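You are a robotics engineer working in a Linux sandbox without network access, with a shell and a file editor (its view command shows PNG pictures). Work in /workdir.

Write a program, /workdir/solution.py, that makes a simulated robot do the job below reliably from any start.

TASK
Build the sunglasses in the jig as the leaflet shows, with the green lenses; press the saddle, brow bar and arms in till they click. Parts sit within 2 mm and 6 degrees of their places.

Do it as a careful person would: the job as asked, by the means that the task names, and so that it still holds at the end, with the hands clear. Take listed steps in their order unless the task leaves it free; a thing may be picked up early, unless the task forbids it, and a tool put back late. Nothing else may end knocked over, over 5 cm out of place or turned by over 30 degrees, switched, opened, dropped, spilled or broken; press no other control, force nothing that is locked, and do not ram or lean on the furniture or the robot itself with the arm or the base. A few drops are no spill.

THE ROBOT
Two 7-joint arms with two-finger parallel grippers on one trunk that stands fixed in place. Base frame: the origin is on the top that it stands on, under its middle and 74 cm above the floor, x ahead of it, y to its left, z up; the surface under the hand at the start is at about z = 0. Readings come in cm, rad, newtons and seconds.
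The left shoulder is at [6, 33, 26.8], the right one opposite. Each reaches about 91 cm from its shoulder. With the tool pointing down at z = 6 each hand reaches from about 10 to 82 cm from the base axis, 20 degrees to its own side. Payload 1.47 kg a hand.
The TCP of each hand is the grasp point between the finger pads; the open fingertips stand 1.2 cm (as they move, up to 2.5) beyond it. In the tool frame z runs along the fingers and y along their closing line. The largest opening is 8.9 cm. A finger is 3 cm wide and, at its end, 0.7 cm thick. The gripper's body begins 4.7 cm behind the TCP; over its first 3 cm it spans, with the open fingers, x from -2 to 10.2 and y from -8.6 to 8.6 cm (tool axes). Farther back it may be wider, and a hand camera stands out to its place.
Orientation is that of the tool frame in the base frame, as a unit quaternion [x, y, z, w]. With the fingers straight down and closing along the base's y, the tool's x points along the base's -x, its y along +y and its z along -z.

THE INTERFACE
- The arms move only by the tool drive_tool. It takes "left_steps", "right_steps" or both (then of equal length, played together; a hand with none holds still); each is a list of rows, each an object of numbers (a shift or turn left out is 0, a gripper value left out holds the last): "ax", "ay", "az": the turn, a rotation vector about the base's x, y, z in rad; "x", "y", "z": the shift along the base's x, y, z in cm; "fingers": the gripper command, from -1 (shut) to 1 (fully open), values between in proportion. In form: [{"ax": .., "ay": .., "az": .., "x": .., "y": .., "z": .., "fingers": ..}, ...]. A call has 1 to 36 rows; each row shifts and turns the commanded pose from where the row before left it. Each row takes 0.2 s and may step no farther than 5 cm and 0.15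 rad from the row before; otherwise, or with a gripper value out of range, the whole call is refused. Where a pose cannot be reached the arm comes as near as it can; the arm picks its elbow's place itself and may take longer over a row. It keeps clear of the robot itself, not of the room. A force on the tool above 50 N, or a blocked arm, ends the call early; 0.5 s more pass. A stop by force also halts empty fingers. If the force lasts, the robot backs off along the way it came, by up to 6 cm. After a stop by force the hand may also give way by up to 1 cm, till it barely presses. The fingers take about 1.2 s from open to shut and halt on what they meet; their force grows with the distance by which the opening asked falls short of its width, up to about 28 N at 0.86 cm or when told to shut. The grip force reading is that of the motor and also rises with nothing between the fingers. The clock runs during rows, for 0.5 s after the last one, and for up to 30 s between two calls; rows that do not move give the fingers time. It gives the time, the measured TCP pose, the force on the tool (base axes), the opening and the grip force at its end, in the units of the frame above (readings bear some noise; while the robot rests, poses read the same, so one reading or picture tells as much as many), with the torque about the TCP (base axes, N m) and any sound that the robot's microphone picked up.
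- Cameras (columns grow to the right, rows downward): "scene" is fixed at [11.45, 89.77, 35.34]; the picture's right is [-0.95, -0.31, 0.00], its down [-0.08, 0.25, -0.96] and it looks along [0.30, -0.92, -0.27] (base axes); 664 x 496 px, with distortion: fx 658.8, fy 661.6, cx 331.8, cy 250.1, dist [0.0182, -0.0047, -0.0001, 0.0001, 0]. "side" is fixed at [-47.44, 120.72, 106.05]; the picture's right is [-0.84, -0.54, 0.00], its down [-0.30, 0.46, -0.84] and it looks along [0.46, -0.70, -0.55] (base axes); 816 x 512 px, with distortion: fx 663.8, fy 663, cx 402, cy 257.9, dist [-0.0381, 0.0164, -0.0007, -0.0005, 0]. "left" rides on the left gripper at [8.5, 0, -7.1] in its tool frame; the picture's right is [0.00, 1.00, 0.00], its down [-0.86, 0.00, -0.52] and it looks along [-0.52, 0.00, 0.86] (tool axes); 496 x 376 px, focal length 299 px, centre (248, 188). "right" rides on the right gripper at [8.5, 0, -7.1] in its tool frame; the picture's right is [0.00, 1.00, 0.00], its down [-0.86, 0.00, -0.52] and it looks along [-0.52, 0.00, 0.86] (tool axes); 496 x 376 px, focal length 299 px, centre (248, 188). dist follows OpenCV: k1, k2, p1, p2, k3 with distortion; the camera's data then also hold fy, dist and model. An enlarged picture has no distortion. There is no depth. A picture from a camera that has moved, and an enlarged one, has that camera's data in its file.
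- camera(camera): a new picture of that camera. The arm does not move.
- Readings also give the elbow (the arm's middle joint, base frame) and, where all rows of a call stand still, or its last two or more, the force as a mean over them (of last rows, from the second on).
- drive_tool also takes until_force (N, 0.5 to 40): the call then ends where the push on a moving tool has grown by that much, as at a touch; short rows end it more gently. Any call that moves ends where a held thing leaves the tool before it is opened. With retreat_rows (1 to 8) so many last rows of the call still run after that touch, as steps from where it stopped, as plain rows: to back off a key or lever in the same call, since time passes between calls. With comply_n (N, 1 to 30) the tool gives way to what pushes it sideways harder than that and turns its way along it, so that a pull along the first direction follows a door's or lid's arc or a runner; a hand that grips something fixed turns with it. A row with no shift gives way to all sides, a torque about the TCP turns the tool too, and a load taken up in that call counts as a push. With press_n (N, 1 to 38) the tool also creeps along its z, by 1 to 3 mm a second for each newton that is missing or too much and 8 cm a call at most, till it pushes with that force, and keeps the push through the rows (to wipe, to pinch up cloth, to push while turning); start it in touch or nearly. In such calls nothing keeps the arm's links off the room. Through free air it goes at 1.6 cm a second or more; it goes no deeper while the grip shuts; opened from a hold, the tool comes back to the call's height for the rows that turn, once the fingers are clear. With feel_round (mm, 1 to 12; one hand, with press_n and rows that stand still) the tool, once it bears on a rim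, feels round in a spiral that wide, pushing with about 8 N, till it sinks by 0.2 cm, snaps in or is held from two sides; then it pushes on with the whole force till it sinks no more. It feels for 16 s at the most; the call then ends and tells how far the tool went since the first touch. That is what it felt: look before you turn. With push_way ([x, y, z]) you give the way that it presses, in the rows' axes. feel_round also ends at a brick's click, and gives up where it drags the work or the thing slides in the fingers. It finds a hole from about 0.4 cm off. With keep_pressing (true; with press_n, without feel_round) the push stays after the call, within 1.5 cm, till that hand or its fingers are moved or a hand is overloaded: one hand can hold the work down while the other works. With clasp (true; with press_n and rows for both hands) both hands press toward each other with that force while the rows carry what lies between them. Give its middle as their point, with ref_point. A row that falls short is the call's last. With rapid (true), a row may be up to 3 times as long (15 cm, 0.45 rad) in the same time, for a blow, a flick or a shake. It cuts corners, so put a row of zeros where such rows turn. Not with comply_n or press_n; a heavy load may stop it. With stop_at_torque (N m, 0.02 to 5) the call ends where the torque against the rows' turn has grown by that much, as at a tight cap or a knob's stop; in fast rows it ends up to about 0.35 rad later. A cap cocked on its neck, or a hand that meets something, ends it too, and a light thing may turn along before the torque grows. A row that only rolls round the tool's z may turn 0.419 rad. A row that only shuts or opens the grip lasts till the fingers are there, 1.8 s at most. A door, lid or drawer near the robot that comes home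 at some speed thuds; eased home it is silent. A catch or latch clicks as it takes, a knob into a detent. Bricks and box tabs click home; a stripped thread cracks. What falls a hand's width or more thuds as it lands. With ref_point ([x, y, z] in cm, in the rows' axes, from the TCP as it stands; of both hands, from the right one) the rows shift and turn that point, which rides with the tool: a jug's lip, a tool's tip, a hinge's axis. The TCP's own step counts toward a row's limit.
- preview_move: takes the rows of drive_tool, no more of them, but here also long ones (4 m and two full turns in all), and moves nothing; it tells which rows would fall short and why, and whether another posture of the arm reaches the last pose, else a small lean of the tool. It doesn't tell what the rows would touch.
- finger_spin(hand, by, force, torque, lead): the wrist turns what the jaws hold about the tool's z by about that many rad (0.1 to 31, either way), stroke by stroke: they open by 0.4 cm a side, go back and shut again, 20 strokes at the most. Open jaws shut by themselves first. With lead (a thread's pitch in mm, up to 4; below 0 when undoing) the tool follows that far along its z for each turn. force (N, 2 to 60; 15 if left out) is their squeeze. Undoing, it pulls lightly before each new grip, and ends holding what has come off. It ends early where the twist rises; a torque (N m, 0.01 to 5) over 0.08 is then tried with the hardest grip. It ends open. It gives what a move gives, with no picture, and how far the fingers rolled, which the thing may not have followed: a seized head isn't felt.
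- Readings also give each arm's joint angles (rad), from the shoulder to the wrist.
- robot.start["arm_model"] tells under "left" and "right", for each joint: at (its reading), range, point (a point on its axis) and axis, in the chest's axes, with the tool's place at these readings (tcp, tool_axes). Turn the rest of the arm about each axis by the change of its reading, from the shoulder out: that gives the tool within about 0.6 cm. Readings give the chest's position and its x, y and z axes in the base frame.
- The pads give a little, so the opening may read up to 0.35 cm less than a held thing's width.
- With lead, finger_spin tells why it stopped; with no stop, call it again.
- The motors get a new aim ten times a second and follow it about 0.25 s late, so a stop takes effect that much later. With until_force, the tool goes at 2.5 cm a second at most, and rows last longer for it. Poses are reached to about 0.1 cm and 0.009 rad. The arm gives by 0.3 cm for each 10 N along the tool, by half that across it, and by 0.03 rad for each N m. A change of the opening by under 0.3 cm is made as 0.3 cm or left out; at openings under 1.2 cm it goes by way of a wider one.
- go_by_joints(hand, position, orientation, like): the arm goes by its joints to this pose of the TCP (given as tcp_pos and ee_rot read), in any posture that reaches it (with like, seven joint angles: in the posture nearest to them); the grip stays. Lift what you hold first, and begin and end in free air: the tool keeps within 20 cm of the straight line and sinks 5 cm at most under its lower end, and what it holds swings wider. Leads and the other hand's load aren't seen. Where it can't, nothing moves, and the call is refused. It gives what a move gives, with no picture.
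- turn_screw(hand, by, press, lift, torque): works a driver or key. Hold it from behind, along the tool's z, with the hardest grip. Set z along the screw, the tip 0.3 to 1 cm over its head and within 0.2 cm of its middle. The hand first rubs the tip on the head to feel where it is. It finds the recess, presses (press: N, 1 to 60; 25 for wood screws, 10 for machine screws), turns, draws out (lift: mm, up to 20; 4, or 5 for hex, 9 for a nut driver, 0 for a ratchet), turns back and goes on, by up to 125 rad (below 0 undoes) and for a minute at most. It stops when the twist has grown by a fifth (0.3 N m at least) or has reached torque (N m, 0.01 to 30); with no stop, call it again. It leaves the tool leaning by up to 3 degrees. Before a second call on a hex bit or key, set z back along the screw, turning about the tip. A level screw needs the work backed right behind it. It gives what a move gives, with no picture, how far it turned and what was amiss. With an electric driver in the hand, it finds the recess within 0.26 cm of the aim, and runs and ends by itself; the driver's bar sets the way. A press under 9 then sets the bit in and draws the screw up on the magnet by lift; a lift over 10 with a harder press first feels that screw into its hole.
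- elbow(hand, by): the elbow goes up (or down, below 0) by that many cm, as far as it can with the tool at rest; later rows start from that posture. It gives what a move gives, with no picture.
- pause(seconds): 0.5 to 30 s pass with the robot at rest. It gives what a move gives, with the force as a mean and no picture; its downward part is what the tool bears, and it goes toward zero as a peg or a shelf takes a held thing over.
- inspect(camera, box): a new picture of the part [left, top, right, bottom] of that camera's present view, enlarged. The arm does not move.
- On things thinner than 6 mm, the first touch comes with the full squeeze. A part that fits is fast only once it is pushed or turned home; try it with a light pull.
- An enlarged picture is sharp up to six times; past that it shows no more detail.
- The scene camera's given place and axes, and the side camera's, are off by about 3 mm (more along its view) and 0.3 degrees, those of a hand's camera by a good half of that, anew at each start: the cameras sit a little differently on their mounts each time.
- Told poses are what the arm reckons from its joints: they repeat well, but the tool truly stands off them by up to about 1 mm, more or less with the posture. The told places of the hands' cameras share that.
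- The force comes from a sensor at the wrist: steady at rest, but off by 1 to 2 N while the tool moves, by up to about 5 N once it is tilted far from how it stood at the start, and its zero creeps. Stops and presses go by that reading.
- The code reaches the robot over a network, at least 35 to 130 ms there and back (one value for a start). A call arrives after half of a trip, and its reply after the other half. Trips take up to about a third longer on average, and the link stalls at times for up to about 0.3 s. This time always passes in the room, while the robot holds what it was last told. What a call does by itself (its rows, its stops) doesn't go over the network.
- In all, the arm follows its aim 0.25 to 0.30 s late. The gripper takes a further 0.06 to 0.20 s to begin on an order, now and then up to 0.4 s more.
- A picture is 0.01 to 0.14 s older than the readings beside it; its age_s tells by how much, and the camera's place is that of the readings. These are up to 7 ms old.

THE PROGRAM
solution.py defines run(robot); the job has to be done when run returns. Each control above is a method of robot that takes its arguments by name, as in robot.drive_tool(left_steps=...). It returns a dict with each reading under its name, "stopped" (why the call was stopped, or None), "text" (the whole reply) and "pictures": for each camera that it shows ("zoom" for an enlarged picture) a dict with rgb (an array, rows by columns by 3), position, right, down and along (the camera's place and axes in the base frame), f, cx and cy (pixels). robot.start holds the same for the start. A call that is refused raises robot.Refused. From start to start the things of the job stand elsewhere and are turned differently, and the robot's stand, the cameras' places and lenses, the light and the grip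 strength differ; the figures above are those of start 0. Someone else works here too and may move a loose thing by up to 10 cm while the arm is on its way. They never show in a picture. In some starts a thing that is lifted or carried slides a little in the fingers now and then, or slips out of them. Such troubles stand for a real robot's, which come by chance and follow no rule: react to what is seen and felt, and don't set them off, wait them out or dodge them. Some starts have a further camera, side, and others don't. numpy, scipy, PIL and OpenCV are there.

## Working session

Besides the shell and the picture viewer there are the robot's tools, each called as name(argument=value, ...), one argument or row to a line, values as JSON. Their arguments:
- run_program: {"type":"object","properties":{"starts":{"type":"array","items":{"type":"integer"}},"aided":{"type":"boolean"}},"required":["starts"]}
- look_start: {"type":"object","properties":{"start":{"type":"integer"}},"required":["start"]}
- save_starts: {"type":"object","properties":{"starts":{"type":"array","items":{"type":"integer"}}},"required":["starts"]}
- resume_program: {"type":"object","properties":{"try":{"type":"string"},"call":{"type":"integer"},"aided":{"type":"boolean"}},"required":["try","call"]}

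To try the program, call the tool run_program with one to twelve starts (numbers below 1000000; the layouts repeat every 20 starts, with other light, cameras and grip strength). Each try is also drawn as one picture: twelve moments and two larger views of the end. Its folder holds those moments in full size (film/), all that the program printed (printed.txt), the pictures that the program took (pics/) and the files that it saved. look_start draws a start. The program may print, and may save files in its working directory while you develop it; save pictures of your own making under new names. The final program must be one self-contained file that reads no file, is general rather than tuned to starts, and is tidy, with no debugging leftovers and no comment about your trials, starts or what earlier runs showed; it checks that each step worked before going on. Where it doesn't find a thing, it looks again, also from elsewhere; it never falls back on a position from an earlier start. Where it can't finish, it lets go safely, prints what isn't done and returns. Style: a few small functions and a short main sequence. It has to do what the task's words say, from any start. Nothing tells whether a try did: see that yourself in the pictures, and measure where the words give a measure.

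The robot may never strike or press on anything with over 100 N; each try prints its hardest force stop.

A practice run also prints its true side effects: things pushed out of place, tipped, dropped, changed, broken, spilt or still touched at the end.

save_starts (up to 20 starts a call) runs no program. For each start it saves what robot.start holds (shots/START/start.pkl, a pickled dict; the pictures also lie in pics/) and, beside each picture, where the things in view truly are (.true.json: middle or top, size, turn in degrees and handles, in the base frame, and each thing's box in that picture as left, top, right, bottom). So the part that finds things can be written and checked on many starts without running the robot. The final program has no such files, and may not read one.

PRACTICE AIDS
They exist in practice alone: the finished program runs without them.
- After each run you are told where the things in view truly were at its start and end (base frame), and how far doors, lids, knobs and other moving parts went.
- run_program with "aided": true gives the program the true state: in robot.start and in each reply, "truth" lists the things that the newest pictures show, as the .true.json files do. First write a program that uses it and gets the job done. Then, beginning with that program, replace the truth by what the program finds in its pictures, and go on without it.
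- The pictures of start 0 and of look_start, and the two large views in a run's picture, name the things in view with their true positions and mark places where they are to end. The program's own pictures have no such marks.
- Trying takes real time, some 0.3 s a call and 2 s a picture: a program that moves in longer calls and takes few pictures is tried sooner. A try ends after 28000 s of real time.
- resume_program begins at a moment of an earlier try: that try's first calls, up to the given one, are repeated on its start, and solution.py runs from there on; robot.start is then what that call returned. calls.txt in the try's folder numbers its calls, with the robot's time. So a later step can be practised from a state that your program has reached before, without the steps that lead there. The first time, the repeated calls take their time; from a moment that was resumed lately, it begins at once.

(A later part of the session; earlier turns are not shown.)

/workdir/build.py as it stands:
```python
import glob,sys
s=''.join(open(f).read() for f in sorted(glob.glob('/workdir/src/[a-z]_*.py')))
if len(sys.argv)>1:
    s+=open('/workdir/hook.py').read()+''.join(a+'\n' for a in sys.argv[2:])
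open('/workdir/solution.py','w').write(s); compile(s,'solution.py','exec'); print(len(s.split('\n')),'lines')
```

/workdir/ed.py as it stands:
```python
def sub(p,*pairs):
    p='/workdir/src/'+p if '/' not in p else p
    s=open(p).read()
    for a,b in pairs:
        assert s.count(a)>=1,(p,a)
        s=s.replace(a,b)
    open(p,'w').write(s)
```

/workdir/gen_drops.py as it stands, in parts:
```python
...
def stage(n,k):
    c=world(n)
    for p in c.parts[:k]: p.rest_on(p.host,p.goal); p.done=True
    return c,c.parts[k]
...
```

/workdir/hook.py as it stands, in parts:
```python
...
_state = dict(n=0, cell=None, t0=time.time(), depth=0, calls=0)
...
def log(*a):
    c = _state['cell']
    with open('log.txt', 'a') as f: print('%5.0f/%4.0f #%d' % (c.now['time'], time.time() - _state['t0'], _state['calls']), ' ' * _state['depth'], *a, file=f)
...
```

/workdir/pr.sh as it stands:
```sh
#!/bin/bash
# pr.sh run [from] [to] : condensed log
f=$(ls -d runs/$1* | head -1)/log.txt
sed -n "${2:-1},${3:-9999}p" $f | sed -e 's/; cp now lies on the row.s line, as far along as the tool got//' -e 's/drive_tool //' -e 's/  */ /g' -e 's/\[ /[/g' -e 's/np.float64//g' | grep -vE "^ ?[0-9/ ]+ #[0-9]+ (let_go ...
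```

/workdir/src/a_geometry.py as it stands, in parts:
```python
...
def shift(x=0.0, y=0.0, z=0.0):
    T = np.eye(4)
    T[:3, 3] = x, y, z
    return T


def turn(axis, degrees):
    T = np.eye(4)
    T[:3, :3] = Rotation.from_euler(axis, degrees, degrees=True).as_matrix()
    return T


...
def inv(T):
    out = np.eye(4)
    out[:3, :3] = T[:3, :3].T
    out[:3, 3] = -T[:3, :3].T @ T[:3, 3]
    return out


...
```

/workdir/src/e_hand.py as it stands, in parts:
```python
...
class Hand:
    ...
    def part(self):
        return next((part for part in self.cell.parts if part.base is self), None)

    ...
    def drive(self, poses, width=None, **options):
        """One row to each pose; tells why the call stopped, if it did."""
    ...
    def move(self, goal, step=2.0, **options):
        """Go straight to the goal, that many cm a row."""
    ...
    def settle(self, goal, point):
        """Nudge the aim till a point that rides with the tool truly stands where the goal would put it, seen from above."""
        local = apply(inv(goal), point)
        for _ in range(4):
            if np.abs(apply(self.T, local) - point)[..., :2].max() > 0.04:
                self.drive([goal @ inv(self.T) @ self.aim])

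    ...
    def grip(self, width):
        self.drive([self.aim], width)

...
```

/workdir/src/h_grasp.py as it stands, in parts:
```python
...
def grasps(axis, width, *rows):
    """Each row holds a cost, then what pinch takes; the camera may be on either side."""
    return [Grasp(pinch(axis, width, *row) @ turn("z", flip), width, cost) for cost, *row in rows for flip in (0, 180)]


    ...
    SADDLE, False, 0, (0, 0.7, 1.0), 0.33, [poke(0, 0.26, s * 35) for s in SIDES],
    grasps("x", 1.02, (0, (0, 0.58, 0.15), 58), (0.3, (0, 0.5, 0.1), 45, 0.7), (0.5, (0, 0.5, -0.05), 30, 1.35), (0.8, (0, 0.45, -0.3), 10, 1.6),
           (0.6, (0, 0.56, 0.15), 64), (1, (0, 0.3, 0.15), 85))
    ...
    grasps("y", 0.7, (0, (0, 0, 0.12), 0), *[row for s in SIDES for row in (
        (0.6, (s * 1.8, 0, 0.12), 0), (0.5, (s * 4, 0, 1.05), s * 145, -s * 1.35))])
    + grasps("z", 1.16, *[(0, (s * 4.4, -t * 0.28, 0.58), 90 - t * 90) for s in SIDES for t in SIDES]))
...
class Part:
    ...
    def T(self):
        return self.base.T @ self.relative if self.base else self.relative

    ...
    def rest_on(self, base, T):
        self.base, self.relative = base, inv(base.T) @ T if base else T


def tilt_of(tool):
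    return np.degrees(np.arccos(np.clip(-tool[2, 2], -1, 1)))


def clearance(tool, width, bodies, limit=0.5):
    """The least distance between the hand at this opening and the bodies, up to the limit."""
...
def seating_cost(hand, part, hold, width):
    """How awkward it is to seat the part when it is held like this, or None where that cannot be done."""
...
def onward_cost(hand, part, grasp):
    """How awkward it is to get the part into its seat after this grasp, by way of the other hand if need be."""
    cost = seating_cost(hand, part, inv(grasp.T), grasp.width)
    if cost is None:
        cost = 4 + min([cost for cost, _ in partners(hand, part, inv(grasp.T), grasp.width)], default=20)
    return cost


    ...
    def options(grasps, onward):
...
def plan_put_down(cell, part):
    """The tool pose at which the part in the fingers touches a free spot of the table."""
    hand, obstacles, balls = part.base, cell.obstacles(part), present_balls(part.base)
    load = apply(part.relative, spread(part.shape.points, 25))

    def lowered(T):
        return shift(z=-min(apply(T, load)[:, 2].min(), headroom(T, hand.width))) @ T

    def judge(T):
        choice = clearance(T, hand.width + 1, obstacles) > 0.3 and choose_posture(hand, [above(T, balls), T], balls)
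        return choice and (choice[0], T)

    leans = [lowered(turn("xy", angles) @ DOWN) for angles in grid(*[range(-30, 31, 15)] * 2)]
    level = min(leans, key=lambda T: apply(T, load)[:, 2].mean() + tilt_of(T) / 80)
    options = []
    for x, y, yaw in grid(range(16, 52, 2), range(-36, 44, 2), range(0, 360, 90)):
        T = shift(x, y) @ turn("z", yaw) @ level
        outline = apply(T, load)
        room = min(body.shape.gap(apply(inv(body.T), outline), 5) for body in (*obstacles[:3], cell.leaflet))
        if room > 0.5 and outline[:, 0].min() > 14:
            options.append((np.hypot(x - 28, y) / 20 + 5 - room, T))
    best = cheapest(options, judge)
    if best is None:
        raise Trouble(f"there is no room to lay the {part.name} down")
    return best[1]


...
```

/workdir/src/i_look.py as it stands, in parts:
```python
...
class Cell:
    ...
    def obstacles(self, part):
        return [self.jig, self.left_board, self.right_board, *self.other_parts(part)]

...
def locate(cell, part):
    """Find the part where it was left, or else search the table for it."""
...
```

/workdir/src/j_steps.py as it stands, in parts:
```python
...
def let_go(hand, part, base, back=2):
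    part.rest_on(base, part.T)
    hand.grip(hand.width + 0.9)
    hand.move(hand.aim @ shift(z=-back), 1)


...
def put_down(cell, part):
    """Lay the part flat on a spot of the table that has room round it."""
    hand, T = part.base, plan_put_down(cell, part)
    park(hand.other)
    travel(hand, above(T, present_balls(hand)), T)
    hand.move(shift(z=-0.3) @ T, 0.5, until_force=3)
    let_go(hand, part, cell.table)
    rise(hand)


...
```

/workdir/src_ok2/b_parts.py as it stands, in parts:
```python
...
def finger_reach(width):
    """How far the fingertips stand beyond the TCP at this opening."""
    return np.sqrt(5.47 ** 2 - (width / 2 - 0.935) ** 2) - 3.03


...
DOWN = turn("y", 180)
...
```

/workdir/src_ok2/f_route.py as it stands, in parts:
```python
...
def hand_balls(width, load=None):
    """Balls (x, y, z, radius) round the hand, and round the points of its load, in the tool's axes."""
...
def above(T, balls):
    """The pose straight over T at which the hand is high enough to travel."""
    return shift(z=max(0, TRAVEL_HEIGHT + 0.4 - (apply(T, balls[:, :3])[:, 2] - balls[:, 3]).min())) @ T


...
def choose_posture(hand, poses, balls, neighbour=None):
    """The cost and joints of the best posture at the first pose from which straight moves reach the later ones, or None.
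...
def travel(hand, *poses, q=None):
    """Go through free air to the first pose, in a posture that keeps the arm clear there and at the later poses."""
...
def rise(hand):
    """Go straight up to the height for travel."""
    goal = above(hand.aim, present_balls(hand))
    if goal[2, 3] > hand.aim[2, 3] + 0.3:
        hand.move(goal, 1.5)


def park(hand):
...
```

```bash
cd /workdir && python - <<'E'
from ed import sub
sub('h_grasp.py',('(0.5, (s * 4, 0, 1.05), s * 145, -s * 1.35))])','(0.5, (s * 4, 0, 1.05), s * 145, -s * 1.35), (0.3, (s * 4.2, 0, 1.05), 180))])'))
E
cat > t_a.py <<'E'
from gen_drops import *
for n in 0,2,3,5:
    c,p=stage(n,3); print(n,c.jig.T[:2,3])
    for h in c.hands:
        print('  ',h.side,[(k,None if (x:=seating_cost(h,p,inv(p.kind.grasps[k].T),1.02)) is None else round(float(x),1)) for k in range(10)])
c,p=stage(2,0)
for k in range(14,38):
    g=p.kind.grasps[k]; print(k,[round(float(onward_cost(h,p,g)),1) for h in c.hands],end='; ')
E
python t_a.py
```

```text
0 [35.9  0.5]
   left [(0, 0.1), (1, None), (2, None), (3, None), (4, 0.3), (5, 0.2), (6, 0.0), (7, 0.0), (8, 0.4), (9, None)]
   right [(0, 0.1), (1, None), (2, None), (3, None), (4, 0.3), (5, 0.2), (6, 0.0), (7, 0.0), (8, 0.4), (9, None)]
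2 [30.9  0.5]
   left [(0, 0.1), (1, None), (2, None), (3, None), (4, 0.2), (5, 0.2), (6, 0.0), (7, 0.0), (8, 0.4), (9, None)]
   right [(0, 0.1), (1, None), (2, None), (3, None), (4, 0.2), (5, 0.2), (6, 0.0), (7, 0.0), (8, 0.4), (9, None)]
3 [35.9 10.5]
   left [(0, 0.2), (1, None), (2, None), (3, None), (4, 0.5), (5, 0.2), (6, 0.0), (7, 0.0), (8, 0.5), (9, None)]
   right [(0, 0.0), (1, None), (2, None), (3, None), (4, 0.2), (5, 0.2), (6, 0.0), (7, 0.0), (8, 0.3), (9, None)]
5 [30.9  5.5]
   left [(0, 0.2), (1, None), (2, None), (3, None), (4, 0.4), (5, 0.2), (6, 0.0), (7, 0.0), (8, 0.5), (9, None)]
   right [(0, 0.1), (1, None), (2, None), (3, None), (4, 0.2), (5, 0.2), (6, 0.0), (7, 0.0), (8, 0.4), (9, None)]
14 [0.0, 0.0]; 15 [0.0, 0.2]; 16 [0.1, 0.1]; 17 [24.0, 24.0]; 18 [0.1, 0.1]; 19 [0.0, 0.0]; 20 [0.0, 0.0]; 21 [0.0, 0.0]; 22 [24.0, 24.0]; 23 [24.0, 24.0]; 24 [24.0, 24.0]; 25 [24.0, 24.0]; 26 [24.0, 24.0]; 27 [24.0, 24.0]; 28 [0.8, 0.8]; 29 [0.0, 0.0]; 30 [24.0, 24.0]; 31 [24.0, 24.0]; 32 [4.0, 4.0]; 33 [4.0, 4.0]; 34 [4.0, 4.0]; 35 [4.0, 4.0]; 36 [4.0, 4.0]; 37 [4.0, 4.0]; 
```

```bash
cd /workdir && python - <<'E'
from ed import sub
sub('h_grasp.py',('(0, (0, 0.58, 0.15), 58)','(0, (0, 0.59, 0.15), 55)'),
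('''            options.append((np.hypot(x - 28, y) / 20 + 5 - room, T))''','''            tried = sum(np.linalg.norm(T[:3, 3] - missed) < 8 for missed in part.misses)
            options.append((np.hypot(x - 28, y) / 20 + 5 - room + 1.5 * tried, T))'''))
sub('j_steps.py',('''    let_go(hand, part, cell.table)
''','''    part.misses.append(T[:3, 3])
    let_go(hand, part, cell.table)
'''))
E
python t_a.py | head -3; (time bash pl.sh) 2>&1 | tail -25 | cut -c1-200; python build.py dev "DROPS=range(7); TRIES=6"
```

```text
0 [35.9  0.5]
   left [(0, 0.1), (1, 0.0), (2, None), (3, None), (4, 0.3), (5, 0.2), (6, 0.0), (7, 0.0), (8, 0.4), (9, None)]
   right [(0, 0.1), (1, 0.0), (2, None), (3, None), (4, 0.3), (5, 0.2), (6, 0.0), (7, 0.0), (8, 0.4), (9, None)]
0 front: l g1 j7 | lens: r g6 t20 j10 | lens: r g0 j10 | saddle: l g1 t17 obs 96(90)  j20 | bar: l g1  j14 | arm: r g7 t30 obs 276(90)  j15 | arm: r g7 t30  j11
1 front: l g0 j7 | lens: r g0 j9 | lens: r g0 j10 | saddle: l g0 t17 obs 96(90)  j18 | bar: l g0  j14 | arm: r g7 t30 obs 276(90)  j15 | arm: r g7 t30  j11
2 front: l g1 j6 | lens: r g6 t20 j10 | lens: r g1 j10 | saddle: l g1 t17 obs 96(90)  j20 | bar: l g1  j14 | arm: r g7 t30  j14 | arm: r g7 t30  j11
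3 front: l g0 t1 j5 | lens: r g0 j10 | lens: l g1 j9 | saddle: l g5 t42 obs 84(90)  j17 | bar: l g0  j13 | arm: r g7 t30  j15 | arm: r g7 t30 obs 276(90)  j11
4 front: l g1 j7 | lens: r g6 t20 j10 | lens: r g1 j9 | saddle: l g0 t17 obs 96(90)  j20 | bar: l g1  j14 | arm: r g7 t30 obs 276(90)  j13 | arm: r g7 t30  j11
5 front: l g21 t25 obs 336(90) t28 M j7 | lens: r g6 t20 j8 | lens: r g1 j10 | saddle: l g1 t17 obs 96(90)  j19 | bar: l g1  j13 | arm: r g7 t30  j15 | arm: r g7 t30  j11
6 front: l g1 t1 j5 | lens: r g0 j10 | lens: r g6 t20 j11 | saddle: l g9 t9 HO none (ay that suits its seat [22.  4.]) l g1 t9 obs 84(90)  j24 4s | bar: l g0  j13 | arm: r g7 t30  j15 | arm: r g7 t30 
7 front: l g21 t25 obs 24(90) j6 4s | lens: r g6 t20 j9 | lens: r g1 j9 | saddle: l g1 t18 obs 96(90)  j21 | bar: l g1  j14 | arm: r g7 t30 obs 276(90)  j13 | arm: r g7 t30  j11
8 front: l g0 t1 j7 | lens: r g6 t20 j9 | lens: r g1 j10 | saddle: l g0 t14 obs 96(90)  j17 | bar: l g0  j14 | arm: r g7 t30 obs 276(90)  j15 | arm: r g7 t30  j11
9 front: l g7 t25 j7 | lens: l g1 j15 | lens: r g1 j10 | saddle: l g0 t17 obs 96(90)  j19 | bar: l g1  j14 | arm: r g7 t30  j14 | arm: r g7 t30  j11
10 front: l g1 j7 | lens: r g0 j10 | lens: r g0 j10 | saddle: l g0 t17 obs 96(90)  j18 | bar: l g1  j14 | arm: r g7 t30 obs 276(90)  j15 | arm: r g7 t30  j11
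11 front: l g1 j7 | lens: r g1 j10 | lens: r g0 j10 | saddle: l g0 t18 obs 96(90)  j17 | bar: l g0  j14 | arm: r g7 t30 obs 276(90)  j15 | arm: r g7 t30  j11
12 front: l g38 t2 HO g0 M j11 7s | lens: r g6 t20 j10 | lens: r g0 j10 | saddle: l g1 t18 obs 96(90)  j19 | bar: l g1  j14 | arm: r g7 t30 obs 276(90)  j15 | arm: r g7 t30  j11
13 front: l g0 j7 | lens: r g6 t20 j9 | lens: r g0 j10 | saddle: l g1 t17 obs 96(90)  j19 | bar: l g1  j14 | arm: r g7 t30 obs 276(90)  j15 | arm: r g7 t30  j11
14 front: l g0 j7 | lens: r g0 j9 | lens: r g0 j10 | saddle: l g0 t17 obs 96(90)  j17 | bar: l g0  j14 | arm: r g7 t30 obs 276(90)  j15 | arm: r g7 t30  j11
15 front: l g0 j7 | lens: r g1 j10 | lens: r g0 j10 | saddle: l g16 o0.7 HO g7 M  j17 | bar: l g0  j14 | arm: r g7 t30 obs 276(90)  j16 | arm: r g7 t30  j11
16 front: l g12 t25 j6 | lens: l g1 j13 | lens: r g1 j9 | saddle: l g29 t9 HO g1 M obs 60(90) t15 M  j17 4s | bar: l g1  j11 | arm: r g7 t30  j14 | arm: r g7 t30  j11
17 front: l g27 t30 obs 96(90) j6 | lens: r g6 t20 j8 | lens: r g0 j10 | saddle: l g0 t17 obs 96(90)  j18 | bar: l g0  j14 | arm: r g7 t30 obs 276(90)  j15 | arm: r g7 t30  j11
18 front: r g12 t25 j11 3s | lens: l g1 j12 | lens: r g1 obs 180(179) j9 | saddle: l g0 t17 obs 312(90) t15 M  j18 | bar: l g1  j11 | arm: r g7 t30  j14 | arm: r g7 t30  j11
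19 front: l g0 j7 | lens: r g1 j9 | lens: r g0 j10 | saddle: l g1 t13 obs 96(90)  j20 | bar: l g0  j14 | arm: r g7 t30 obs 276(90)  j15 | arm: r g7 t30  j11

real	1m3.881s
user	2m2.309s
sys	0m1.300s
1871 lines
```

run_program(
  starts=[180,187,189,194],
  aided=true,
)

```text
start 180: the program ran to its end; ended at 1408 s after 851 calls; force stops 1, the hardest at 50 N; side effects: none; picture: runs/044_start180/film.png
truly, at the start (base frame, cm): frame front middle [29.3, 35.3, 3.1], turned -106.0 degrees; green lens middle [24.2, -20.3, 3.4], turned -88.0 degrees; green lens middle [35.8, -20.0, 3.4], turned -88.0 degrees; nose saddle middle [39.6, 21.0, 1.5], turned -125.0 degrees; brow bar middle [36.5, 33.2, 2.9], turned -106.0 degrees; temple arm middle [33.2, -30.3, 3.2], turned -88.0 degrees; temple arm middle [33.4, -36.5, 3.2], turned -88.0 degrees; yellow lens middle [41.6, -19.9, 3.4], turned -88.0 degrees; yellow lens middle [30.0, -20.2, 3.4], turned -88.0 degrees; sunglasses leaflet middle [62.9, 0.5, 13.3], turned -90.0 degrees; right sunglasses parts board middle [33.3, -28.3, 2.1], turned -88.0 degrees; frame jig middle [35.9, 0.5, 2.9], turned -90.0 degrees; left sunglasses parts board middle [36.0, 33.4, 2.1], turned -106.0 degrees
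truly, at the end (base frame, cm): frame front middle [30.1, 1.6, 3.7], turned -90.0 degrees; green lens middle [24.6, 4.4, 0.1], turned 64.0 degrees; green lens middle [29.5, -1.8, 4.1], turned -90.0 degrees; nose saddle middle [29.8, 1.6, 4.2], turned -90.0 degrees; brow bar middle [29.5, 1.6, 5.9], turned -90.0 degrees; temple arm middle [36.2, -1.3, 1.6], turned -1.0 degrees; temple arm middle [36.8, -5.3, 5.2], turned -90.0 degrees; yellow lens middle [29.9, -20.2, 3.4], turned -88.0 degrees; yellow lens middle [41.5, -19.8, 3.4], turned -88.0 degrees; right sunglasses parts board middle [33.2, -28.3, 2.1], turned -88.0 degrees; left sunglasses parts board middle [36.0, 33.4, 2.1], turned -106.0 degrees
Trouble: injected drop of frame front
Trouble: injected drop of green lens
Trouble: the green lens slipped out of the fingers
Trouble: the fingers missed the green lens
Trouble: the fingers missed the green lens
Trouble: the fingers missed the green lens
Trouble: injected drop of green lens
Trouble: the green lens was not found
Trouble: the green lens was not found
Trouble: the green lens was not found
Trouble: the green lens was not found
Trouble: the green lens was not found
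GAVE UP green lens
Trouble: injected drop of nose saddle
Trouble: the nose saddle is not seen where it should be
Trouble: injected drop of brow bar
Trouble: injected drop of temple arm
Trouble: injected drop of temple arm
Trouble: the fingers missed the temple arm
Trouble: the right hand has no view of a place
Trouble: the right hand has no view of a place
Trouble: the right hand has no view of a place
Trouble: the right hand has no view of a place
GAVE UP temple arm
END [1, 1, 1, 1, 1, 1, 1] 851 calls 3 clicks

start 187: the program ran to its end; ended at 1130 s after 734 calls; force stops 0; side effects: none; picture: runs/044_start187/film.png
truly, at the start (base frame, cm): frame front middle [24.4, 26.6, 3.1], turned -91.0 degrees; green lens middle [21.6, -23.5, 3.4], turned -89.0 degrees; green lens middle [33.2, -23.2, 3.4], turned -89.0 degrees; nose saddle middle [40.8, 18.9, 1.5], turned -178.0 degrees; brow bar middle [31.9, 26.4, 2.9], turned -91.0 degrees; temple arm middle [30.5, -33.4, 3.2], turned -89.0 degrees; temple arm middle [30.7, -39.6, 3.2], turned -89.0 degrees; yellow lens middle [39.0, -23.1, 3.4], turned -89.0 degrees; yellow lens middle [27.4, -23.3, 3.4], turned -89.0 degrees; right sunglasses parts board middle [30.6, -31.4, 2.1], turned -89.0 degrees; sunglasses leaflet middle [56.6, -0.9, 13.3], turned -88.0 degrees; frame jig middle [30.9, -4.5, 2.9], turned -90.0 degrees; left sunglasses parts board middle [31.4, 26.4, 2.1], turned -91.0 degrees
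truly, at the end (base frame, cm): frame front middle [25.5, -4.5, 3.7], turned -90.0 degrees; green lens middle [-5.6, -12.5, 0.1], turned -96.0 degrees; green lens middle [25.0, -1.1, 4.1], turned 90.0 degrees; nose saddle middle [25.2, -4.5, 4.2], turned -90.0 degrees; brow bar middle [24.9, -4.5, 5.9], turned -90.0 degrees; temple arm middle [32.2, 2.3, 5.2], turned -90.0 degrees; temple arm middle [32.2, -11.4, 5.2], turned -91.0 degrees; yellow lens middle [27.4, -23.3, 3.4], turned -89.0 degrees; yellow lens middle [39.0, -23.0, 3.4], turned -89.0 degrees; left sunglasses parts board middle [31.2, 26.5, 2.1], turned -90.0 degrees; right sunglasses parts board middle [30.6, -31.4, 2.1], turned -89.0 degrees; frame jig middle [30.9, -4.5, 2.9], turned -90.0 degrees
Trouble: injected drop of frame front
Trouble: injected drop of green lens
Trouble: the green lens slipped out of the fingers
Trouble: the green lens slipped out of the fingers
Trouble: the green lens slipped out of the fingers
Trouble: the fingers missed the green lens
Trouble: the fingers met something on their way to the green lens
GAVE UP green lens
Trouble: injected drop of green lens
Trouble: the fingers missed the green lens
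Trouble: the fingers missed the green lens
Trouble: the fingers missed the green lens
Trouble: the fingers missed the green lens
Trouble: injected drop of nose saddle
Trouble: injected drop of brow bar
Trouble: the brow bar could not be gripped in a way that suits its seat
Trouble: injected drop of temple arm
Trouble: injected drop of temple arm
END [1, 1, 1, 1, 1, 1, 1] 734 calls 4 clicks

start 189: the program ran to its end; ended at 1137 s after 650 calls; force stops 1, the hardest at 86 N; side effects: none; picture: runs/044_start189/film.png
truly, at the start (base frame, cm): frame front middle [24.3, 29.0, 3.1], turned -93.0 degrees; green lens middle [20.0, -16.5, 3.4], turned -92.0 degrees; green lens middle [31.6, -17.0, 3.4], turned -92.0 degrees; nose saddle middle [40.3, 35.1, 1.5], turned 106.0 degrees; brow bar middle [31.7, 28.6, 2.9], turned -93.0 degrees; temple arm middle [28.3, -27.0, 3.2], turned -92.0 degrees; temple arm middle [28.1, -33.2, 3.2], turned -92.0 degrees; yellow lens middle [37.4, -17.2, 3.4], turned -92.0 degrees; yellow lens middle [25.8, -16.7, 3.4], turned -92.0 degrees; frame jig middle [30.9, 0.5, 2.9], turned -90.0 degrees; sunglasses leaflet middle [58.5, 2.1, 13.3], turned -90.0 degrees; right sunglasses parts board middle [28.5, -25.0, 2.1], turned -92.0 degrees; left sunglasses parts board middle [31.2, 28.7, 2.1], turned -93.0 degrees
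truly, at the end (base frame, cm): frame front middle [25.5, 0.5, 3.7], turned -90.0 degrees; green lens middle [21.6, -12.2, 1.0], turned 145.0 degrees; green lens middle [20.3, -23.2, 1.3], turned -122.0 degrees; nose saddle middle [25.2, 0.5, 4.2], turned -90.0 degrees; brow bar middle [24.9, 0.5, 5.9], turned 90.0 degrees; temple arm middle [31.3, 0.0, 4.4], turned 88.0 degrees; temple arm middle [32.2, -6.3, 5.2], turned -90.0 degrees; yellow lens middle [24.6, -17.3, 3.4], turned -89.0 degrees; yellow lens middle [36.4, -17.2, 3.4], turned -89.0 degrees; right sunglasses parts board middle [27.7, -25.4, 2.1], turned -89.0 degrees; left sunglasses parts board middle [31.0, 28.7, 2.1], turned -92.0 degrees
Trouble: injected drop of frame front
Trouble: injected drop of green lens
Trouble: the green lens slipped out of the fingers
Trouble: the green lens slipped out of the fingers
Trouble: the fingers missed the green lens
Trouble: the green lens slipped out of the fingers
Trouble: the right arm was stopped on its way: stopped (right hand): the held thing left the tool; the commanded pose is now the measured one
GAVE UP green lens
Trouble: the fingers missed the green lens
Trouble: the green lens slipped out of the fingers
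Trouble: the fingers missed the green lens
Trouble: the fingers missed the green lens
Trouble: the fingers missed the green lens
Trouble: injected drop of green lens
GAVE UP green lens
Trouble: injected drop of nose saddle
Trouble: injected drop of brow bar
Trouble: the brow bar has shifted in the fingers
Trouble: injected drop of temple arm
Trouble: injected drop of temple arm
Trouble: the fingers missed the temple arm
Trouble: the right hand has no view of a place
Trouble: the right hand has no view of a place
Trouble: the right hand has no view of a place
Trouble: the right hand has no view of a place
GAVE UP temple arm
END [1, 1, 1, 1, 1, 1, 1] 645 calls 3 clicks

start 194: the program ran to its end; ended at 1644 s after 940 calls; force stops 0; side effects: none; picture: runs/044_start194/film.png
truly, at the start (base frame, cm): frame front middle [28.8, 32.8, 3.1], turned -109.0 degrees; green lens middle [27.8, -17.5, 3.4], turned -97.0 degrees; green lens middle [39.3, -18.9, 3.4], turned -97.0 degrees; nose saddle middle [43.0, 22.8, 1.5], turned 13.0 degrees; brow bar middle [35.8, 30.3, 2.9], turned -109.0 degrees; temple arm middle [35.3, -28.6, 3.2], turned -97.0 degrees; temple arm middle [34.5, -34.8, 3.2], turned -97.0 degrees; yellow lens middle [33.6, -18.2, 3.4], turned -97.0 degrees; left sunglasses parts board middle [35.4, 30.5, 2.1], turned -109.0 degrees; yellow lens middle [45.1, -19.5, 3.4], turned -97.0 degrees; right sunglasses parts board middle [35.6, -26.7, 2.1], turned -97.0 degrees; frame jig middle [35.9, 0.5, 2.9], turned -90.0 degrees; sunglasses leaflet middle [62.9, 2.8, 13.3], turned -89.0 degrees
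truly, at the end (base frame, cm): frame front middle [30.4, 0.5, 3.7], turned -90.0 degrees; green lens middle [45.7, 2.0, 1.0], turned -150.0 degrees; green lens middle [40.3, -0.3, 1.5], turned 80.0 degrees; nose saddle middle [30.2, 0.5, 4.2], turned -89.0 degrees; brow bar middle [29.9, 0.5, 5.9], turned 90.0 degrees; temple arm middle [37.2, 7.3, 5.2], turned -90.0 degrees; temple arm middle [37.1, -6.4, 5.2], turned -90.0 degrees; yellow lens middle [33.4, -18.2, 3.4], turned -97.0 degrees; left sunglasses parts board middle [35.3, 30.5, 2.1], turned -109.0 degrees; right sunglasses parts board middle [35.5, -26.7, 2.1], turned -96.0 degrees; yellow lens middle [45.0, -19.5, 3.4], turned -97.0 degrees
Trouble: injected drop of frame front
Trouble: the frame front slipped out of the fingers
Trouble: injected drop of green lens
Trouble: the fingers missed the green lens
Trouble: the fingers missed the green lens
Trouble: the fingers missed the green lens
Trouble: the fingers missed the green lens
Trouble: the fingers missed the green lens
GAVE UP green lens
Trouble: injected drop of green lens
Trouble: the green lens was not found
Trouble: the green lens was not found
Trouble: the fingers missed the green lens
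Trouble: the green lens was not found
Trouble: the green lens was not found
GAVE UP green lens
Trouble: injected drop of nose saddle
Trouble: injected drop of brow bar
Trouble: injected drop of temple arm
Trouble: injected drop of temple arm
Trouble: the temple arm could not be gripped in a way that suits its seat
END [1, 1, 1, 1, 1, 1, 1] 940 calls 4 clicks
```

```bash
cd /workdir && cat > lg.sh <<'E'
#!/bin/bash
# lg.sh run pattern-from nth count : terse log
f=$(ls -d runs/$1* | head -1)/log.txt; n=$(grep -n "$2" $f | sed -n "${3:-1}p" | cut -d: -f1)
W=${W:-170} ./pr.sh $1 $n | grep -vE "survey|jig \[[0-9]+\.[0-9]+ .* L |observer|settle|=====|plan_hand_over" | sed -e 's/^ *[0-9]*\/ *[0-9]* //' -e 's/array//g' -e 's/stopped in row/row/' -e 's/ (\(left\|right\) hand)//' -e "s/{'until_force': \([0-9]*\)}/uf\1/" -e 's/!!!!! TROUBLE/!!/' | head -${4:-40}
E
chmod +x lg.sh; ./lg.sh 044_start187 "INJECT" 2 75
```

```text
#124 INJECT drop at [31.05 -17.7 10.77]
#126 !! injected drop of green lens
#132 blobs b018 [[33, -8]]
#136 seen d019_lens [0.0, 0.81] (([32.98, -7.89, 1.5 ]), 'low 1.36', '')
#136 right grasp 18 w3.79 open 5.19 tilt 1
#140 coverage 1.00 d020_ready
#142 width 3.64
#143 >> {} row 3: the held thing left the tool; cp is now the measured one [33.06 -8.72 4.88] [0.1 0. 0.3]
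#143 !! the green lens slipped out of the fingers
#150 blobs b021 [[32, -8]]
#154 seen d022_lens [0.0, 0.83] (([31.79, -7.79, 1.48]), 'low 1.34', '')
#154 right grasp 18 w3.79 open 5.19 tilt 1
#158 coverage 1.00 d023_ready
#160 width 3.64
#161 >> {} row 3: the held thing left the tool; cp is now the measured one [31.86 -8.66 4.59] [0.2 0. 0. ]
#161 !! the green lens slipped out of the fingers
#168 blobs b024 [[30, -8]]
#172 seen d025_lens [0.0, 0.83] (([30.66, -7.66, 1.51]), 'low 1.37', '')
#172 right grasp 18 w3.79 open 5.19 tilt 1
#176 coverage 1.00 d026_ready
#178 width 3.6
#179 >> {} row 2: the held thing left the tool; cp is now the measured one [30.87 -8.51 4.09] [0. -0.1 0.2]
#179 !! the green lens slipped out of the fingers
#186 blobs b027 [[29, -8]]
#190 seen d028_lens [0.0, 0.8] (([29.66, -7.76, 1.53]), 'low 1.39', '')
#190 right grasp 11 w4.96 open 6.36 tilt 1
#194 coverage 1.00 d029_ready
#196 >> {} row 1: the held thing left the tool; cp is now the measured one [29.41 -7.8 4.08] [-0.5 -0.5 1.4]
#198 !! the fingers missed the green lens
#207 seen d030_lens [0.02, 0.4] (([28.99, -5.32, 0.97]), 'low 0.23', ([0.76, -0.06, 1.74, -17.11, 79.71, 13.4 ]))
#207 left grasp -1 w0.23 open 0.93 tilt 28
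#215 coverage 0.87 d031_ready
#216 >> uf4 row 7: FORCE [29.75 -8.06 4.42] [0. -0.3 0.7]
#216 !! the fingers met something on their way to the green lens
#216 GAVE UP green lens
#226 seen d032_lens [0.73] (([21.55, -23.55, 3.36]), 'low 1.46', ([0.01, -0.07, -0.03, -1.3 , 0.17, -0.12]))
#226 right grasp 6 w0.22 open 1.62 tilt 20
#230 coverage 0.42 d033_ready
#232 width 0.2
#235 INJECT drop at [20.87 -6.71 12.59]
#236 >> {} heard: thud [20.83 -6.96 15.47] [0.2 -0.4 0.4]
#237 !! injected drop of green lens
#243 blobs b034 [[29, -5]]
#247 seen d035_lens [0.0, 0.81] (([29.44, -4.76, 1.48]), 'low 1.34', '')
#247 right grasp 11 w4.96 open 6.36 tilt 1
#251 coverage 0.92 d036_ready
#255 !! the fingers missed the green lens
#264 seen d037_lens [0.07, 0.67] (([29.43, -1.62, 1.43]), 'low 1.24', ([2.95, 0.08, -0.27, 0.58, 5.29, -1.23]))
#264 right grasp 11 w4.96 open 6.36 tilt 2
#268 coverage 0.92 d038_ready
#272 !! the fingers missed the green lens
#281 seen d039_lens [0.03, 0.11] NONE
#283 blobs b040 [[30, 1]]
#287 seen d041_lens [0.0, 0.85] (([29.85, 1.54, 1.49]), 'low 1.35', '')
#287 left grasp 11 w4.96 open 6.36 tilt 1
#291 coverage 0.96 d042_ready
#293 >> {} row 1: the held thing left the tool; cp is now the measured one [29.53 1.34 4.08] [-0.3 0.2 -0.5]
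#295 !! the fingers missed the green lens
#304 seen d043_lens [0.82] (([29.99, 2.04, 1.5 ]), 'low 1.35', ([0.47, -0.04, -0.07, -1.26, 1.4 , 1.23]))
#304 left grasp 11 w4.96 open 6.36 tilt 1
#308 coverage 0.85 d044_ready
#312 !! the fingers missed the green lens
#321 seen d045_lens [0.07, 0.81] (([29.77, -1.06, 1.54]), 'low 1.38', ([-3.08, -0.03, -0.28, -0.83, -0.53, -0.98]))
#321 right grasp 10 w4.96 open 6.36 tilt 1
#326 coverage 1.00 d046_ready
#328 width 4.84
#330 hand_over green lens
#330 ('grasp 1 w0.22', ([35. , -3.19, 15.98]), ([0. , 0.71, -0.71]), ([0. , -0.71, -0.71]))
#335 seen d047_lens [0.75] (([34.99, -1.93, 14.06]), 'low 12.64', ([-0. , -0.03, -0.06, 0.14, -0.03, 0.12]))
#338 seen d048_lens [0.77] (([34.98, -1.92, 14.08]), 'low 12.67', ([-0.01, -0.01, 0.03, -0.08, -0.07, 0.12]))
#340 width 0.2
#350 meas d049_lens [0.64] moved [-0. -0. -0.01 -0.26 -0.04 0.2 ] vs seat [0.01 -0.08 9.14 -0.41 0.01 0.47] jig [0.03 0.03 -0. -0.19] 0.69/374 | 0.49/173
#354 meas d050_lens [0.69] moved [0.05 0.04 0.03 0.06 -0.06 -0.05] vs seat [0.06 0.07 3.71 0.02 -0.18 0.06] jig [0.01 0.03 -0.01 0.09] 0.74/146 0.38/14 | 0.65/1
#356 >> uf3 row 13: FORCE [24.93 -1.07 6.71] [-0.4 0.1 0.6]
#358 meas d051_lens [0.76] moved [-0.01 -0.01 -0.05 0.02 0.16 0.24] vs seat [0. 0.02 -0.03 0.01 -0.03 0.2 ] jig [0.03 0. 0.04 0.05] 0.59/116 0.52/41 | 0.69/53 0
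```

```bash
cd /workdir && grep -n -iE "50 N|above|86|over" runs/044_start18[09]/log.txt | grep ">>" | grep -v "FORCE" | cut -c1-260
```

```text
runs/044_start180/log.txt:79:  226/ 199 #139   >> drive_tool {} stopped in row 1 (right hand): the force on the tool passed its limit at 50 N (the readings are from after the stop); cp is now the measured one [36.5  -7.8   4.15] [ 0.5 -2.   5.3]
runs/044_start180/log.txt:356: 1176/ 925 #710   >> drive_tool {} heard: snap [28.22  1.63  8.86] [-1.8  1.7 12. ]
runs/044_start189/log.txt:106:  370/ 379 #191  >> drive_tool {} stopped in row 2 (right hand): the force on the tool passed its limit at 86 N (the readings are from after the stop); cp is now the measured one [ 19.99 -20.79   4.29] [-1.8  0.5 11.2]
runs/044_start189/log.txt:273:  869/ 809 #478   >> drive_tool {} heard: snap [24.96 -1.31  8.15] [-0.3 -2.   5.1]
```

```bash
cd /workdir && ./lg.sh 044_start189 "INJECT" 2 52; echo; ./lg.sh 044_start180 "INJECT" 2 22
```

```text
#110 INJECT drop at [26.03 -8.26 12.76]
#112 !! injected drop of green lens
#118 blobs b016 [[23, -22]]
#122 seen d017_lens [0.0, 0.8] (([23.51, -22.27, 1.27]), 'low 1.12', '')
#122 right grasp -1 w3.88 open 5.28 tilt 20
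#126 coverage 0.92 d018_ready
#127 >> uf4 row 7: FORCE [23.54 -23.33 3.83] [-0.2 -0.1 0.9]
#128 width 3.8
#130 >> {} row 4: the held thing left the tool; cp is now the measured one [23.53 -23.29 9.75] [0.3 -0.5 0.6]
#130 !! the green lens slipped out of the fingers
#137 blobs b019 [[22, -22]]
#141 seen d020_lens [0.0, 0.82] (([22.78, -21.72, 1.29]), 'low 1.14', '')
#141 right grasp -1 w4.15 open 5.55 tilt 20
#145 coverage 1.00 d021_ready
#147 width 3.85
#149 >> {} row 3: the held thing left the tool; cp is now the measured one [22.42 -22.26 9. ] [0.2 -0.6 0.4]
#149 !! the green lens slipped out of the fingers
#156 blobs b022 [[21, -22]]
#160 seen d023_lens [0.0, 0.87] (([21.05, -21.63, 1.28]), 'low 1.15', '')
#160 left grasp 9 w4.96 open 6.36 tilt 1
#167 coverage 1.00 d024_ready
#171 !! the fingers missed the green lens
#183 seen d025_lens [0.82] (([21.13, -21.89, 1.31]), 'low 1.14', ([0.06, -0.04, -0.22, -1.98, 3.01, 0.62]))
#183 right grasp -1 w5.01 open 6.41 tilt 40
#188 coverage 0.92 d026_ready
#190 width 4.92
#191 >> {} row 2: the force on the tool passed its limit at 86 N (the readings are from after the stop); cp is now the measured one [19.
#192 >> {} row 1: the held thing left the tool; cp is now the measured one [20.02 -20.96 4.56] [-0.1 0.6 0.3]
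#192 !! the green lens slipped out of the fingers
#193 REFUSED go_by_joints it found no way there; nothing moved [19.98 -20.93 10.39] [1.34 -0.56 0.05 3. -0.58 1.2 2.52] -> [28.25 -22.58 39.67] [0.31 -0.58 -0. 
#193 REFUSED go_by_joints it found no way there; nothing moved [19.98 -20.93 10.39] [1.34 -0.56 0.05 3. -0.58 1.2 2.52] -> [24.94 -19.99 23.4 ] [0.83 -0.57 0.02
#193 REFUSED go_by_joints it found no way there; nothing moved [19.98 -20.93 10.39] [1.34 -0.56 0.05 3. -0.58 1.2 2.52] -> [26.17 -16.04 26.05] [0.83 -0.55 0.02
#193 REFUSED go_by_joints it found no way there; nothing moved [19.98 -20.93 10.39] [1.34 -0.56 0.05 3. -0.58 1.2 2.52] -> [27.66 -10.98 30.28] [0.83 -0.52 0.02
#194 >> go_by_joints {} heard: thud | stopped: the held thing left the tool; cp is now the measured one [22.24 -20.06 15.81] [0.2 0.8 1. ]
#194 GAVE UP green lens
#200 seen d027_lens [0.0, 0.0] NONE
#202 blobs b028 [[21, -13], [20, -23]]
#206 seen d029_lens [0.0, 0.74] (([21.34, -13.01, 1.26]), 'low 1.09', '')
#206 right grasp -1 w4.23 open 5.63 tilt 40
#210 coverage 0.50 d030_ready
#212 >> {} row 1: the held thing left the tool; cp is now the measured one [20.42 -11.41 3.72] [-0.4 -0.2 0.9]
#214 !! the fingers missed the green lens
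#223 seen d031_lens [0.14, 0.77] (([22.08, -12.23, 0.93]), 'low -0.11', ([-0.25, 0.62, -0.98, 10.96, 11.73, 22.49]))
#223 right grasp -1 w4.99 open 6.39 tilt 20
#227 coverage 1.00 d032_ready
#228 >> uf4 row 7: FORCE [20.29 -12.13 3.17] [0.4 -0.4 1.8]
#229 width 4.95
#231 >> {} row 5: the held thing left the tool; cp is now the measured one [20.28 -12.09 11.63] [-0.1 -0.2 0.8]
#231 !! the green lens slipped out of the fingers
#237 blobs b033 [[22, -11], [20, -23]]
#241 seen d034_lens [0.0, 0.68] (([22.26, -10.78, 1.42]), 'low 1.17', '')
#241 right grasp 15 w3.79 open 5.19 tilt 3

#103 INJECT drop at [35.64 -7. 12.74]
#104 >> {} heard: thud [35.58 -6.89 15.38] [-0.1 -0.2 0.5]
#105 !! injected drop of green lens
#111 blobs b016 [[35, -8]]
#115 seen d017_lens [0.0, 0.79] (([35.25, -7.39, 1.47]), 'low 1.33', '')
#115 right grasp 11 w4.96 open 6.36 tilt 1
#119 coverage 0.99 d018_ready
#121 width 4.84
#122 >> {} row 3: the held thing left the tool; cp is now the measured one [35.72 -7.1 4.71] [-0.1 0. -0.2]
#122 !! the green lens slipped out of the fingers
#129 blobs b019 [[35, -8]]
#133 seen d020_lens [0.0, 0.76] (([35.66, -7.99, 1.46]), 'low 1.29', '')
#133 right grasp 11 w4.96 open 6.36 tilt 1
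#137 coverage 0.93 d021_ready
#139 >> {} row 1: the force on the tool passed its limit at 50 N (the readings are from after the stop); cp is now the measured one [36.
#141 !! the fingers missed the green lens
#150 seen d022_lens [0.32, 0.74] (([35.12, -6.75, 1.49]), 'low 1.34', ([-1.2 , -0.03, 0.08, -0.41, -4.46, -0.47]))
#150 right grasp 11 w4.96 open 6.36 tilt 1
#154 coverage 0.99 d023_ready
#158 !! the fingers missed the green lens
#167 seen d024_lens [0.8] (([34.87, -6.56, 1.49]), 'low 1.35', ([-0.2 , 0.04, -0.11, 0.78, -3.17, -1.11]))
#167 right grasp 11 w4.96 open 6.36 tilt 1
```

```bash
cd /workdir && ls runs/044_start187/state*.pkl | tr '\n' ' '; cat > x_lens.txt <<'E'
RESUME=('044_start187',126,1)
def INSTEAD(c):
    p=c.lenses[0]; _state['part']=p; h=c.hands[1]
    locate(c,p)
    for axis,touch,play,sq in [(a,t,pl,s) for t,pl,s in ((3,.7,.9),(3,.7,.25),(6,.7,.9),(0,.7,.25),(3,1.4,.5)) for a in (4.96,3.79)]:
        c_=[(tilt_of(p.T@g.T),i) for i,g in enumerate(p.kind.grasps) if g.width==axis and tilt_of(p.T@g.T)<10]
        best=None
        for _,i in c_:
            g=p.kind.grasps[i]; tool=p.T@g.T
            tool=shift(*tool[:3,3])@turn('z',np.degrees(np.arctan2(-tool[1,0],-tool[0,0])))@DOWN
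            if clearance(shift(z=.3)@tool,axis+play,c.obstacles(p))<.1: continue
            ch=choose_posture(h,[above(tool,hand_balls(6)),tool],hand_balls(6))
            if ch and (best is None or ch[0]<best[0]): best=ch[0],tool,g
        if best is None: print(axis,'no room'); continue
        _,tool,g=best
        park(h.other); h.grip(axis+play); travel(h,above(tool,hand_balls(6)),tool); h.move(shift(z=.5)@tool,1.5); h.settle(shift(z=.5)@tool,tool[:3,3]); idle=h.force
        if touch:
            for _ in range(20):
                f=(h.force-idle)[2]
                if f>touch-.7: break
                h.drive([shift(z=-min(.12,.025*(touch-f)+.03))@h.aim])
        else: h.move(tool,.2)
        z0=h.T[2,3]+0; f0=h.force-idle; w0=h.width
        h.grip(axis-sq); f1=h.force-idle; w1=h.width; z1=h.T[2,3]
        h.move(shift(z=1)@h.aim,.2); w2=h.width; st=h.move(shift(z=3)@h.aim,1.5); h.move(shift(y=2)@h.aim,2); h.move(shift(y=-2)@h.aim,2); w3=h.width
        print(axis,touch,play,sq,'| tip z %.2f f %.1f | closed w %.2f tip z %.2f f'%(z0-finger_reach(w0),f0[2],w1,z1-finger_reach(w1)),f1,'| w %.2f %.2f'%(w2,w3),'grip %.0f'%c.now['right_grasp_force'])
        h.move(shift(z=.15)@tool,1); h.grip(axis+.7); rise(h)
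        p.rest_on(c.table,p.T); locate(c,p)
E
python build.py dev "$(cat x_lens.txt)"
```

```text
runs/044_start187/state107.pkl runs/044_start187/state130.pkl runs/044_start187/state148.pkl runs/044_start187/state166.pkl runs/044_start187/state184.pkl runs/044_start187/state203.pkl runs/044_start187/state222.pkl runs/044_start187/state241.pkl runs/044_start187/state260.pkl runs/044_start187/state277.pkl runs/044_start187/state300.pkl runs/044_start187/state317.pkl runs/044_start187/state363.pkl runs/044_start187/state38.pkl runs/044_start187/state385.pkl runs/044_start187/state458.pkl runs/044_start187/state477.pkl runs/044_start187/state500.pkl runs/044_start187/state57.pkl runs/044_start187/state583.pkl runs/044_start187/state602.pkl runs/044_start187/state659.pkl runs/044_start187/state678.pkl 1898 lines
```

resume_program(
  try="044_start187",
  call=126,
)

```text
start 187: the program ran to its end; ended at 203 s after 0 calls; force stops 0; side effects: none; picture: runs/045_start187/film.png
truly, at the start (base frame, cm): frame front middle [24.4, 26.6, 3.1], turned -91.0 degrees; green lens middle [21.6, -23.5, 3.4], turned -89.0 degrees; green lens middle [33.2, -23.2, 3.4], turned -89.0 degrees; nose saddle middle [40.8, 18.9, 1.5], turned -178.0 degrees; brow bar middle [31.9, 26.4, 2.9], turned -91.0 degrees; temple arm middle [30.5, -33.4, 3.2], turned -89.0 degrees; temple arm middle [30.7, -39.6, 3.2], turned -89.0 degrees; yellow lens middle [39.0, -23.1, 3.4], turned -89.0 degrees; yellow lens middle [27.4, -23.3, 3.4], turned -89.0 degrees; right sunglasses parts board middle [30.6, -31.4, 2.1], turned -89.0 degrees; sunglasses leaflet middle [56.6, -0.9, 13.3], turned -88.0 degrees; frame jig middle [30.9, -4.5, 2.9], turned -90.0 degrees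; left sunglasses parts board middle [31.4, 26.4, 2.1], turned -91.0 degrees
truly, at the end (base frame, cm): frame front middle [25.5, -4.5, 3.7], turned -90.0 degrees; green lens middle [21.6, -23.5, 3.4], turned -89.0 degrees; green lens middle [33.0, -7.9, 1.5], turned 91.0 degrees; nose saddle middle [40.8, 18.9, 1.5], turned -178.0 degrees; brow bar middle [31.9, 26.4, 2.9], turned -91.0 degrees; temple arm middle [30.5, -33.4, 3.2], turned -89.0 degrees; temple arm middle [30.6, -39.6, 3.2], turned -89.0 degrees; yellow lens middle [27.4, -23.3, 3.4], turned -89.0 degrees; yellow lens middle [39.0, -23.1, 3.4], turned -89.0 degrees; frame jig middle [30.9, -4.5, 2.9], turned -90.0 degrees; right sunglasses parts board middle [30.6, -31.4, 2.1], turned -89.0 degrees; sunglasses leaflet middle [56.6, -0.9, 13.3], turned -88.0 degrees; left sunglasses parts board middle [31.4, 26.4, 2.1], turned -91.0 degrees
Traceback (most recent call last):
  File "solution.py", line 1834, in run
    cell = Cell(robot); _load(cell, '/workdir/runs/%s/state%d.pkl' % RESUME[:2]); _state['calls'] = RESUME[1]
                        ~~~~~^^^^^^^^^^^^^^^^^^^^^^^^^^^^^^^^^^^^^^^^^^^^^^^^^^^
  File "solution.py", line 1813, in _load
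    d = pickle.load(open(name, 'rb'))
                    ~~~~^^^^^^^^^^^^
FileNotFoundError: [Errno 2] No such file or directory: '/workdir/runs/044_start187/state126.pkl'
END [0, 0, 0, 0, 0, 0, 0] 0 calls 0 clicks
```

```bash
cd /workdir && sed -i "s/187',126/187',130/" x_lens.txt && python build.py dev "$(cat x_lens.txt)"
```

```text
1898 lines
```

resume_program(
  try="044_start187",
  call=130,
)

```text
start 187: the program ran to its end; ended at 408 s after 154 calls; force stops 1, the hardest at 50 N; side effects: none; picture: runs/046_start187/film.png
truly, at the start (base frame, cm): frame front middle [24.4, 26.6, 3.1], turned -91.0 degrees; green lens middle [21.6, -23.5, 3.4], turned -89.0 degrees; green lens middle [33.2, -23.2, 3.4], turned -89.0 degrees; nose saddle middle [40.8, 18.9, 1.5], turned -178.0 degrees; brow bar middle [31.9, 26.4, 2.9], turned -91.0 degrees; temple arm middle [30.5, -33.4, 3.2], turned -89.0 degrees; temple arm middle [30.7, -39.6, 3.2], turned -89.0 degrees; yellow lens middle [39.0, -23.1, 3.4], turned -89.0 degrees; yellow lens middle [27.4, -23.3, 3.4], turned -89.0 degrees; right sunglasses parts board middle [30.6, -31.4, 2.1], turned -89.0 degrees; sunglasses leaflet middle [56.6, -0.9, 13.3], turned -88.0 degrees; frame jig middle [30.9, -4.5, 2.9], turned -90.0 degrees; left sunglasses parts board middle [31.4, 26.4, 2.1], turned -91.0 degrees
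truly, at the end (base frame, cm): frame front middle [25.5, -4.5, 3.7], turned -90.0 degrees; green lens middle [21.6, -23.5, 3.4], turned -89.0 degrees; green lens middle [29.4, -8.1, 1.5], turned 92.0 degrees; nose saddle middle [40.8, 18.9, 1.5], turned -178.0 degrees; brow bar middle [31.9, 26.4, 2.9], turned -91.0 degrees; temple arm middle [30.5, -33.4, 3.2], turned -89.0 degrees; temple arm middle [30.6, -39.6, 3.2], turned -89.0 degrees; frame jig middle [30.9, -4.5, 2.9], turned -90.0 degrees; yellow lens middle [39.0, -23.1, 3.4], turned -89.0 degrees; yellow lens middle [27.4, -23.3, 3.4], turned -89.0 degrees; sunglasses leaflet middle [56.6, -0.9, 13.3], turned -88.0 degrees; right sunglasses parts board middle [30.6, -31.4, 2.1], turned -89.0 degrees; left sunglasses parts board middle [31.4, 26.4, 2.1], turned -91.0 degrees
4.96 no room
3.79 3 0.7 0.9 | tip z 1.48 f 3.1 | closed w 3.77 tip z 1.50 f [-0.4  0.4  5.1] | w 2.93 2.93 grip 0
4.96 no room
3.79 3 0.7 0.25 | tip z 1.48 f 2.4 | closed w 3.68 tip z 1.60 f [ 0.4 -0.9  3.9] | w 3.60 3.60 grip 0
4.96 no room
3.79 6 0.7 0.9 | tip z 1.47 f 5.4 | closed w 3.68 tip z 1.57 f [0.4 0.2 8.3] | w 2.80 2.80 grip 0
4.96 0 0.7 0.25 | tip z 1.48 f 0.1 | closed w 4.89 tip z 1.49 f [-2.3 -2.3  7.9] | w 4.89 4.89 grip 17
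3.79 0 0.7 0.25 | tip z 1.50 f 0.5 | closed w 3.77 tip z 1.50 f [-0.2  0.   2.4] | w 3.56 3.56 grip 0
4.96 3 1.4 0.5 | tip z 1.47 f 2.8 | closed w 4.89 tip z 1.49 f [-4.6 -3.8 13.6] | w 4.89 4.89 grip 17
3.79 3 1.4 0.5 | tip z 1.77 f 2.9 | closed w 3.32 tip z 1.52 f [-0.5 -1.   5.2] | w 3.28 3.28 grip 0
END [1, 0, 0, 0, 0, 0, 0] 284 calls 0 clicks
```

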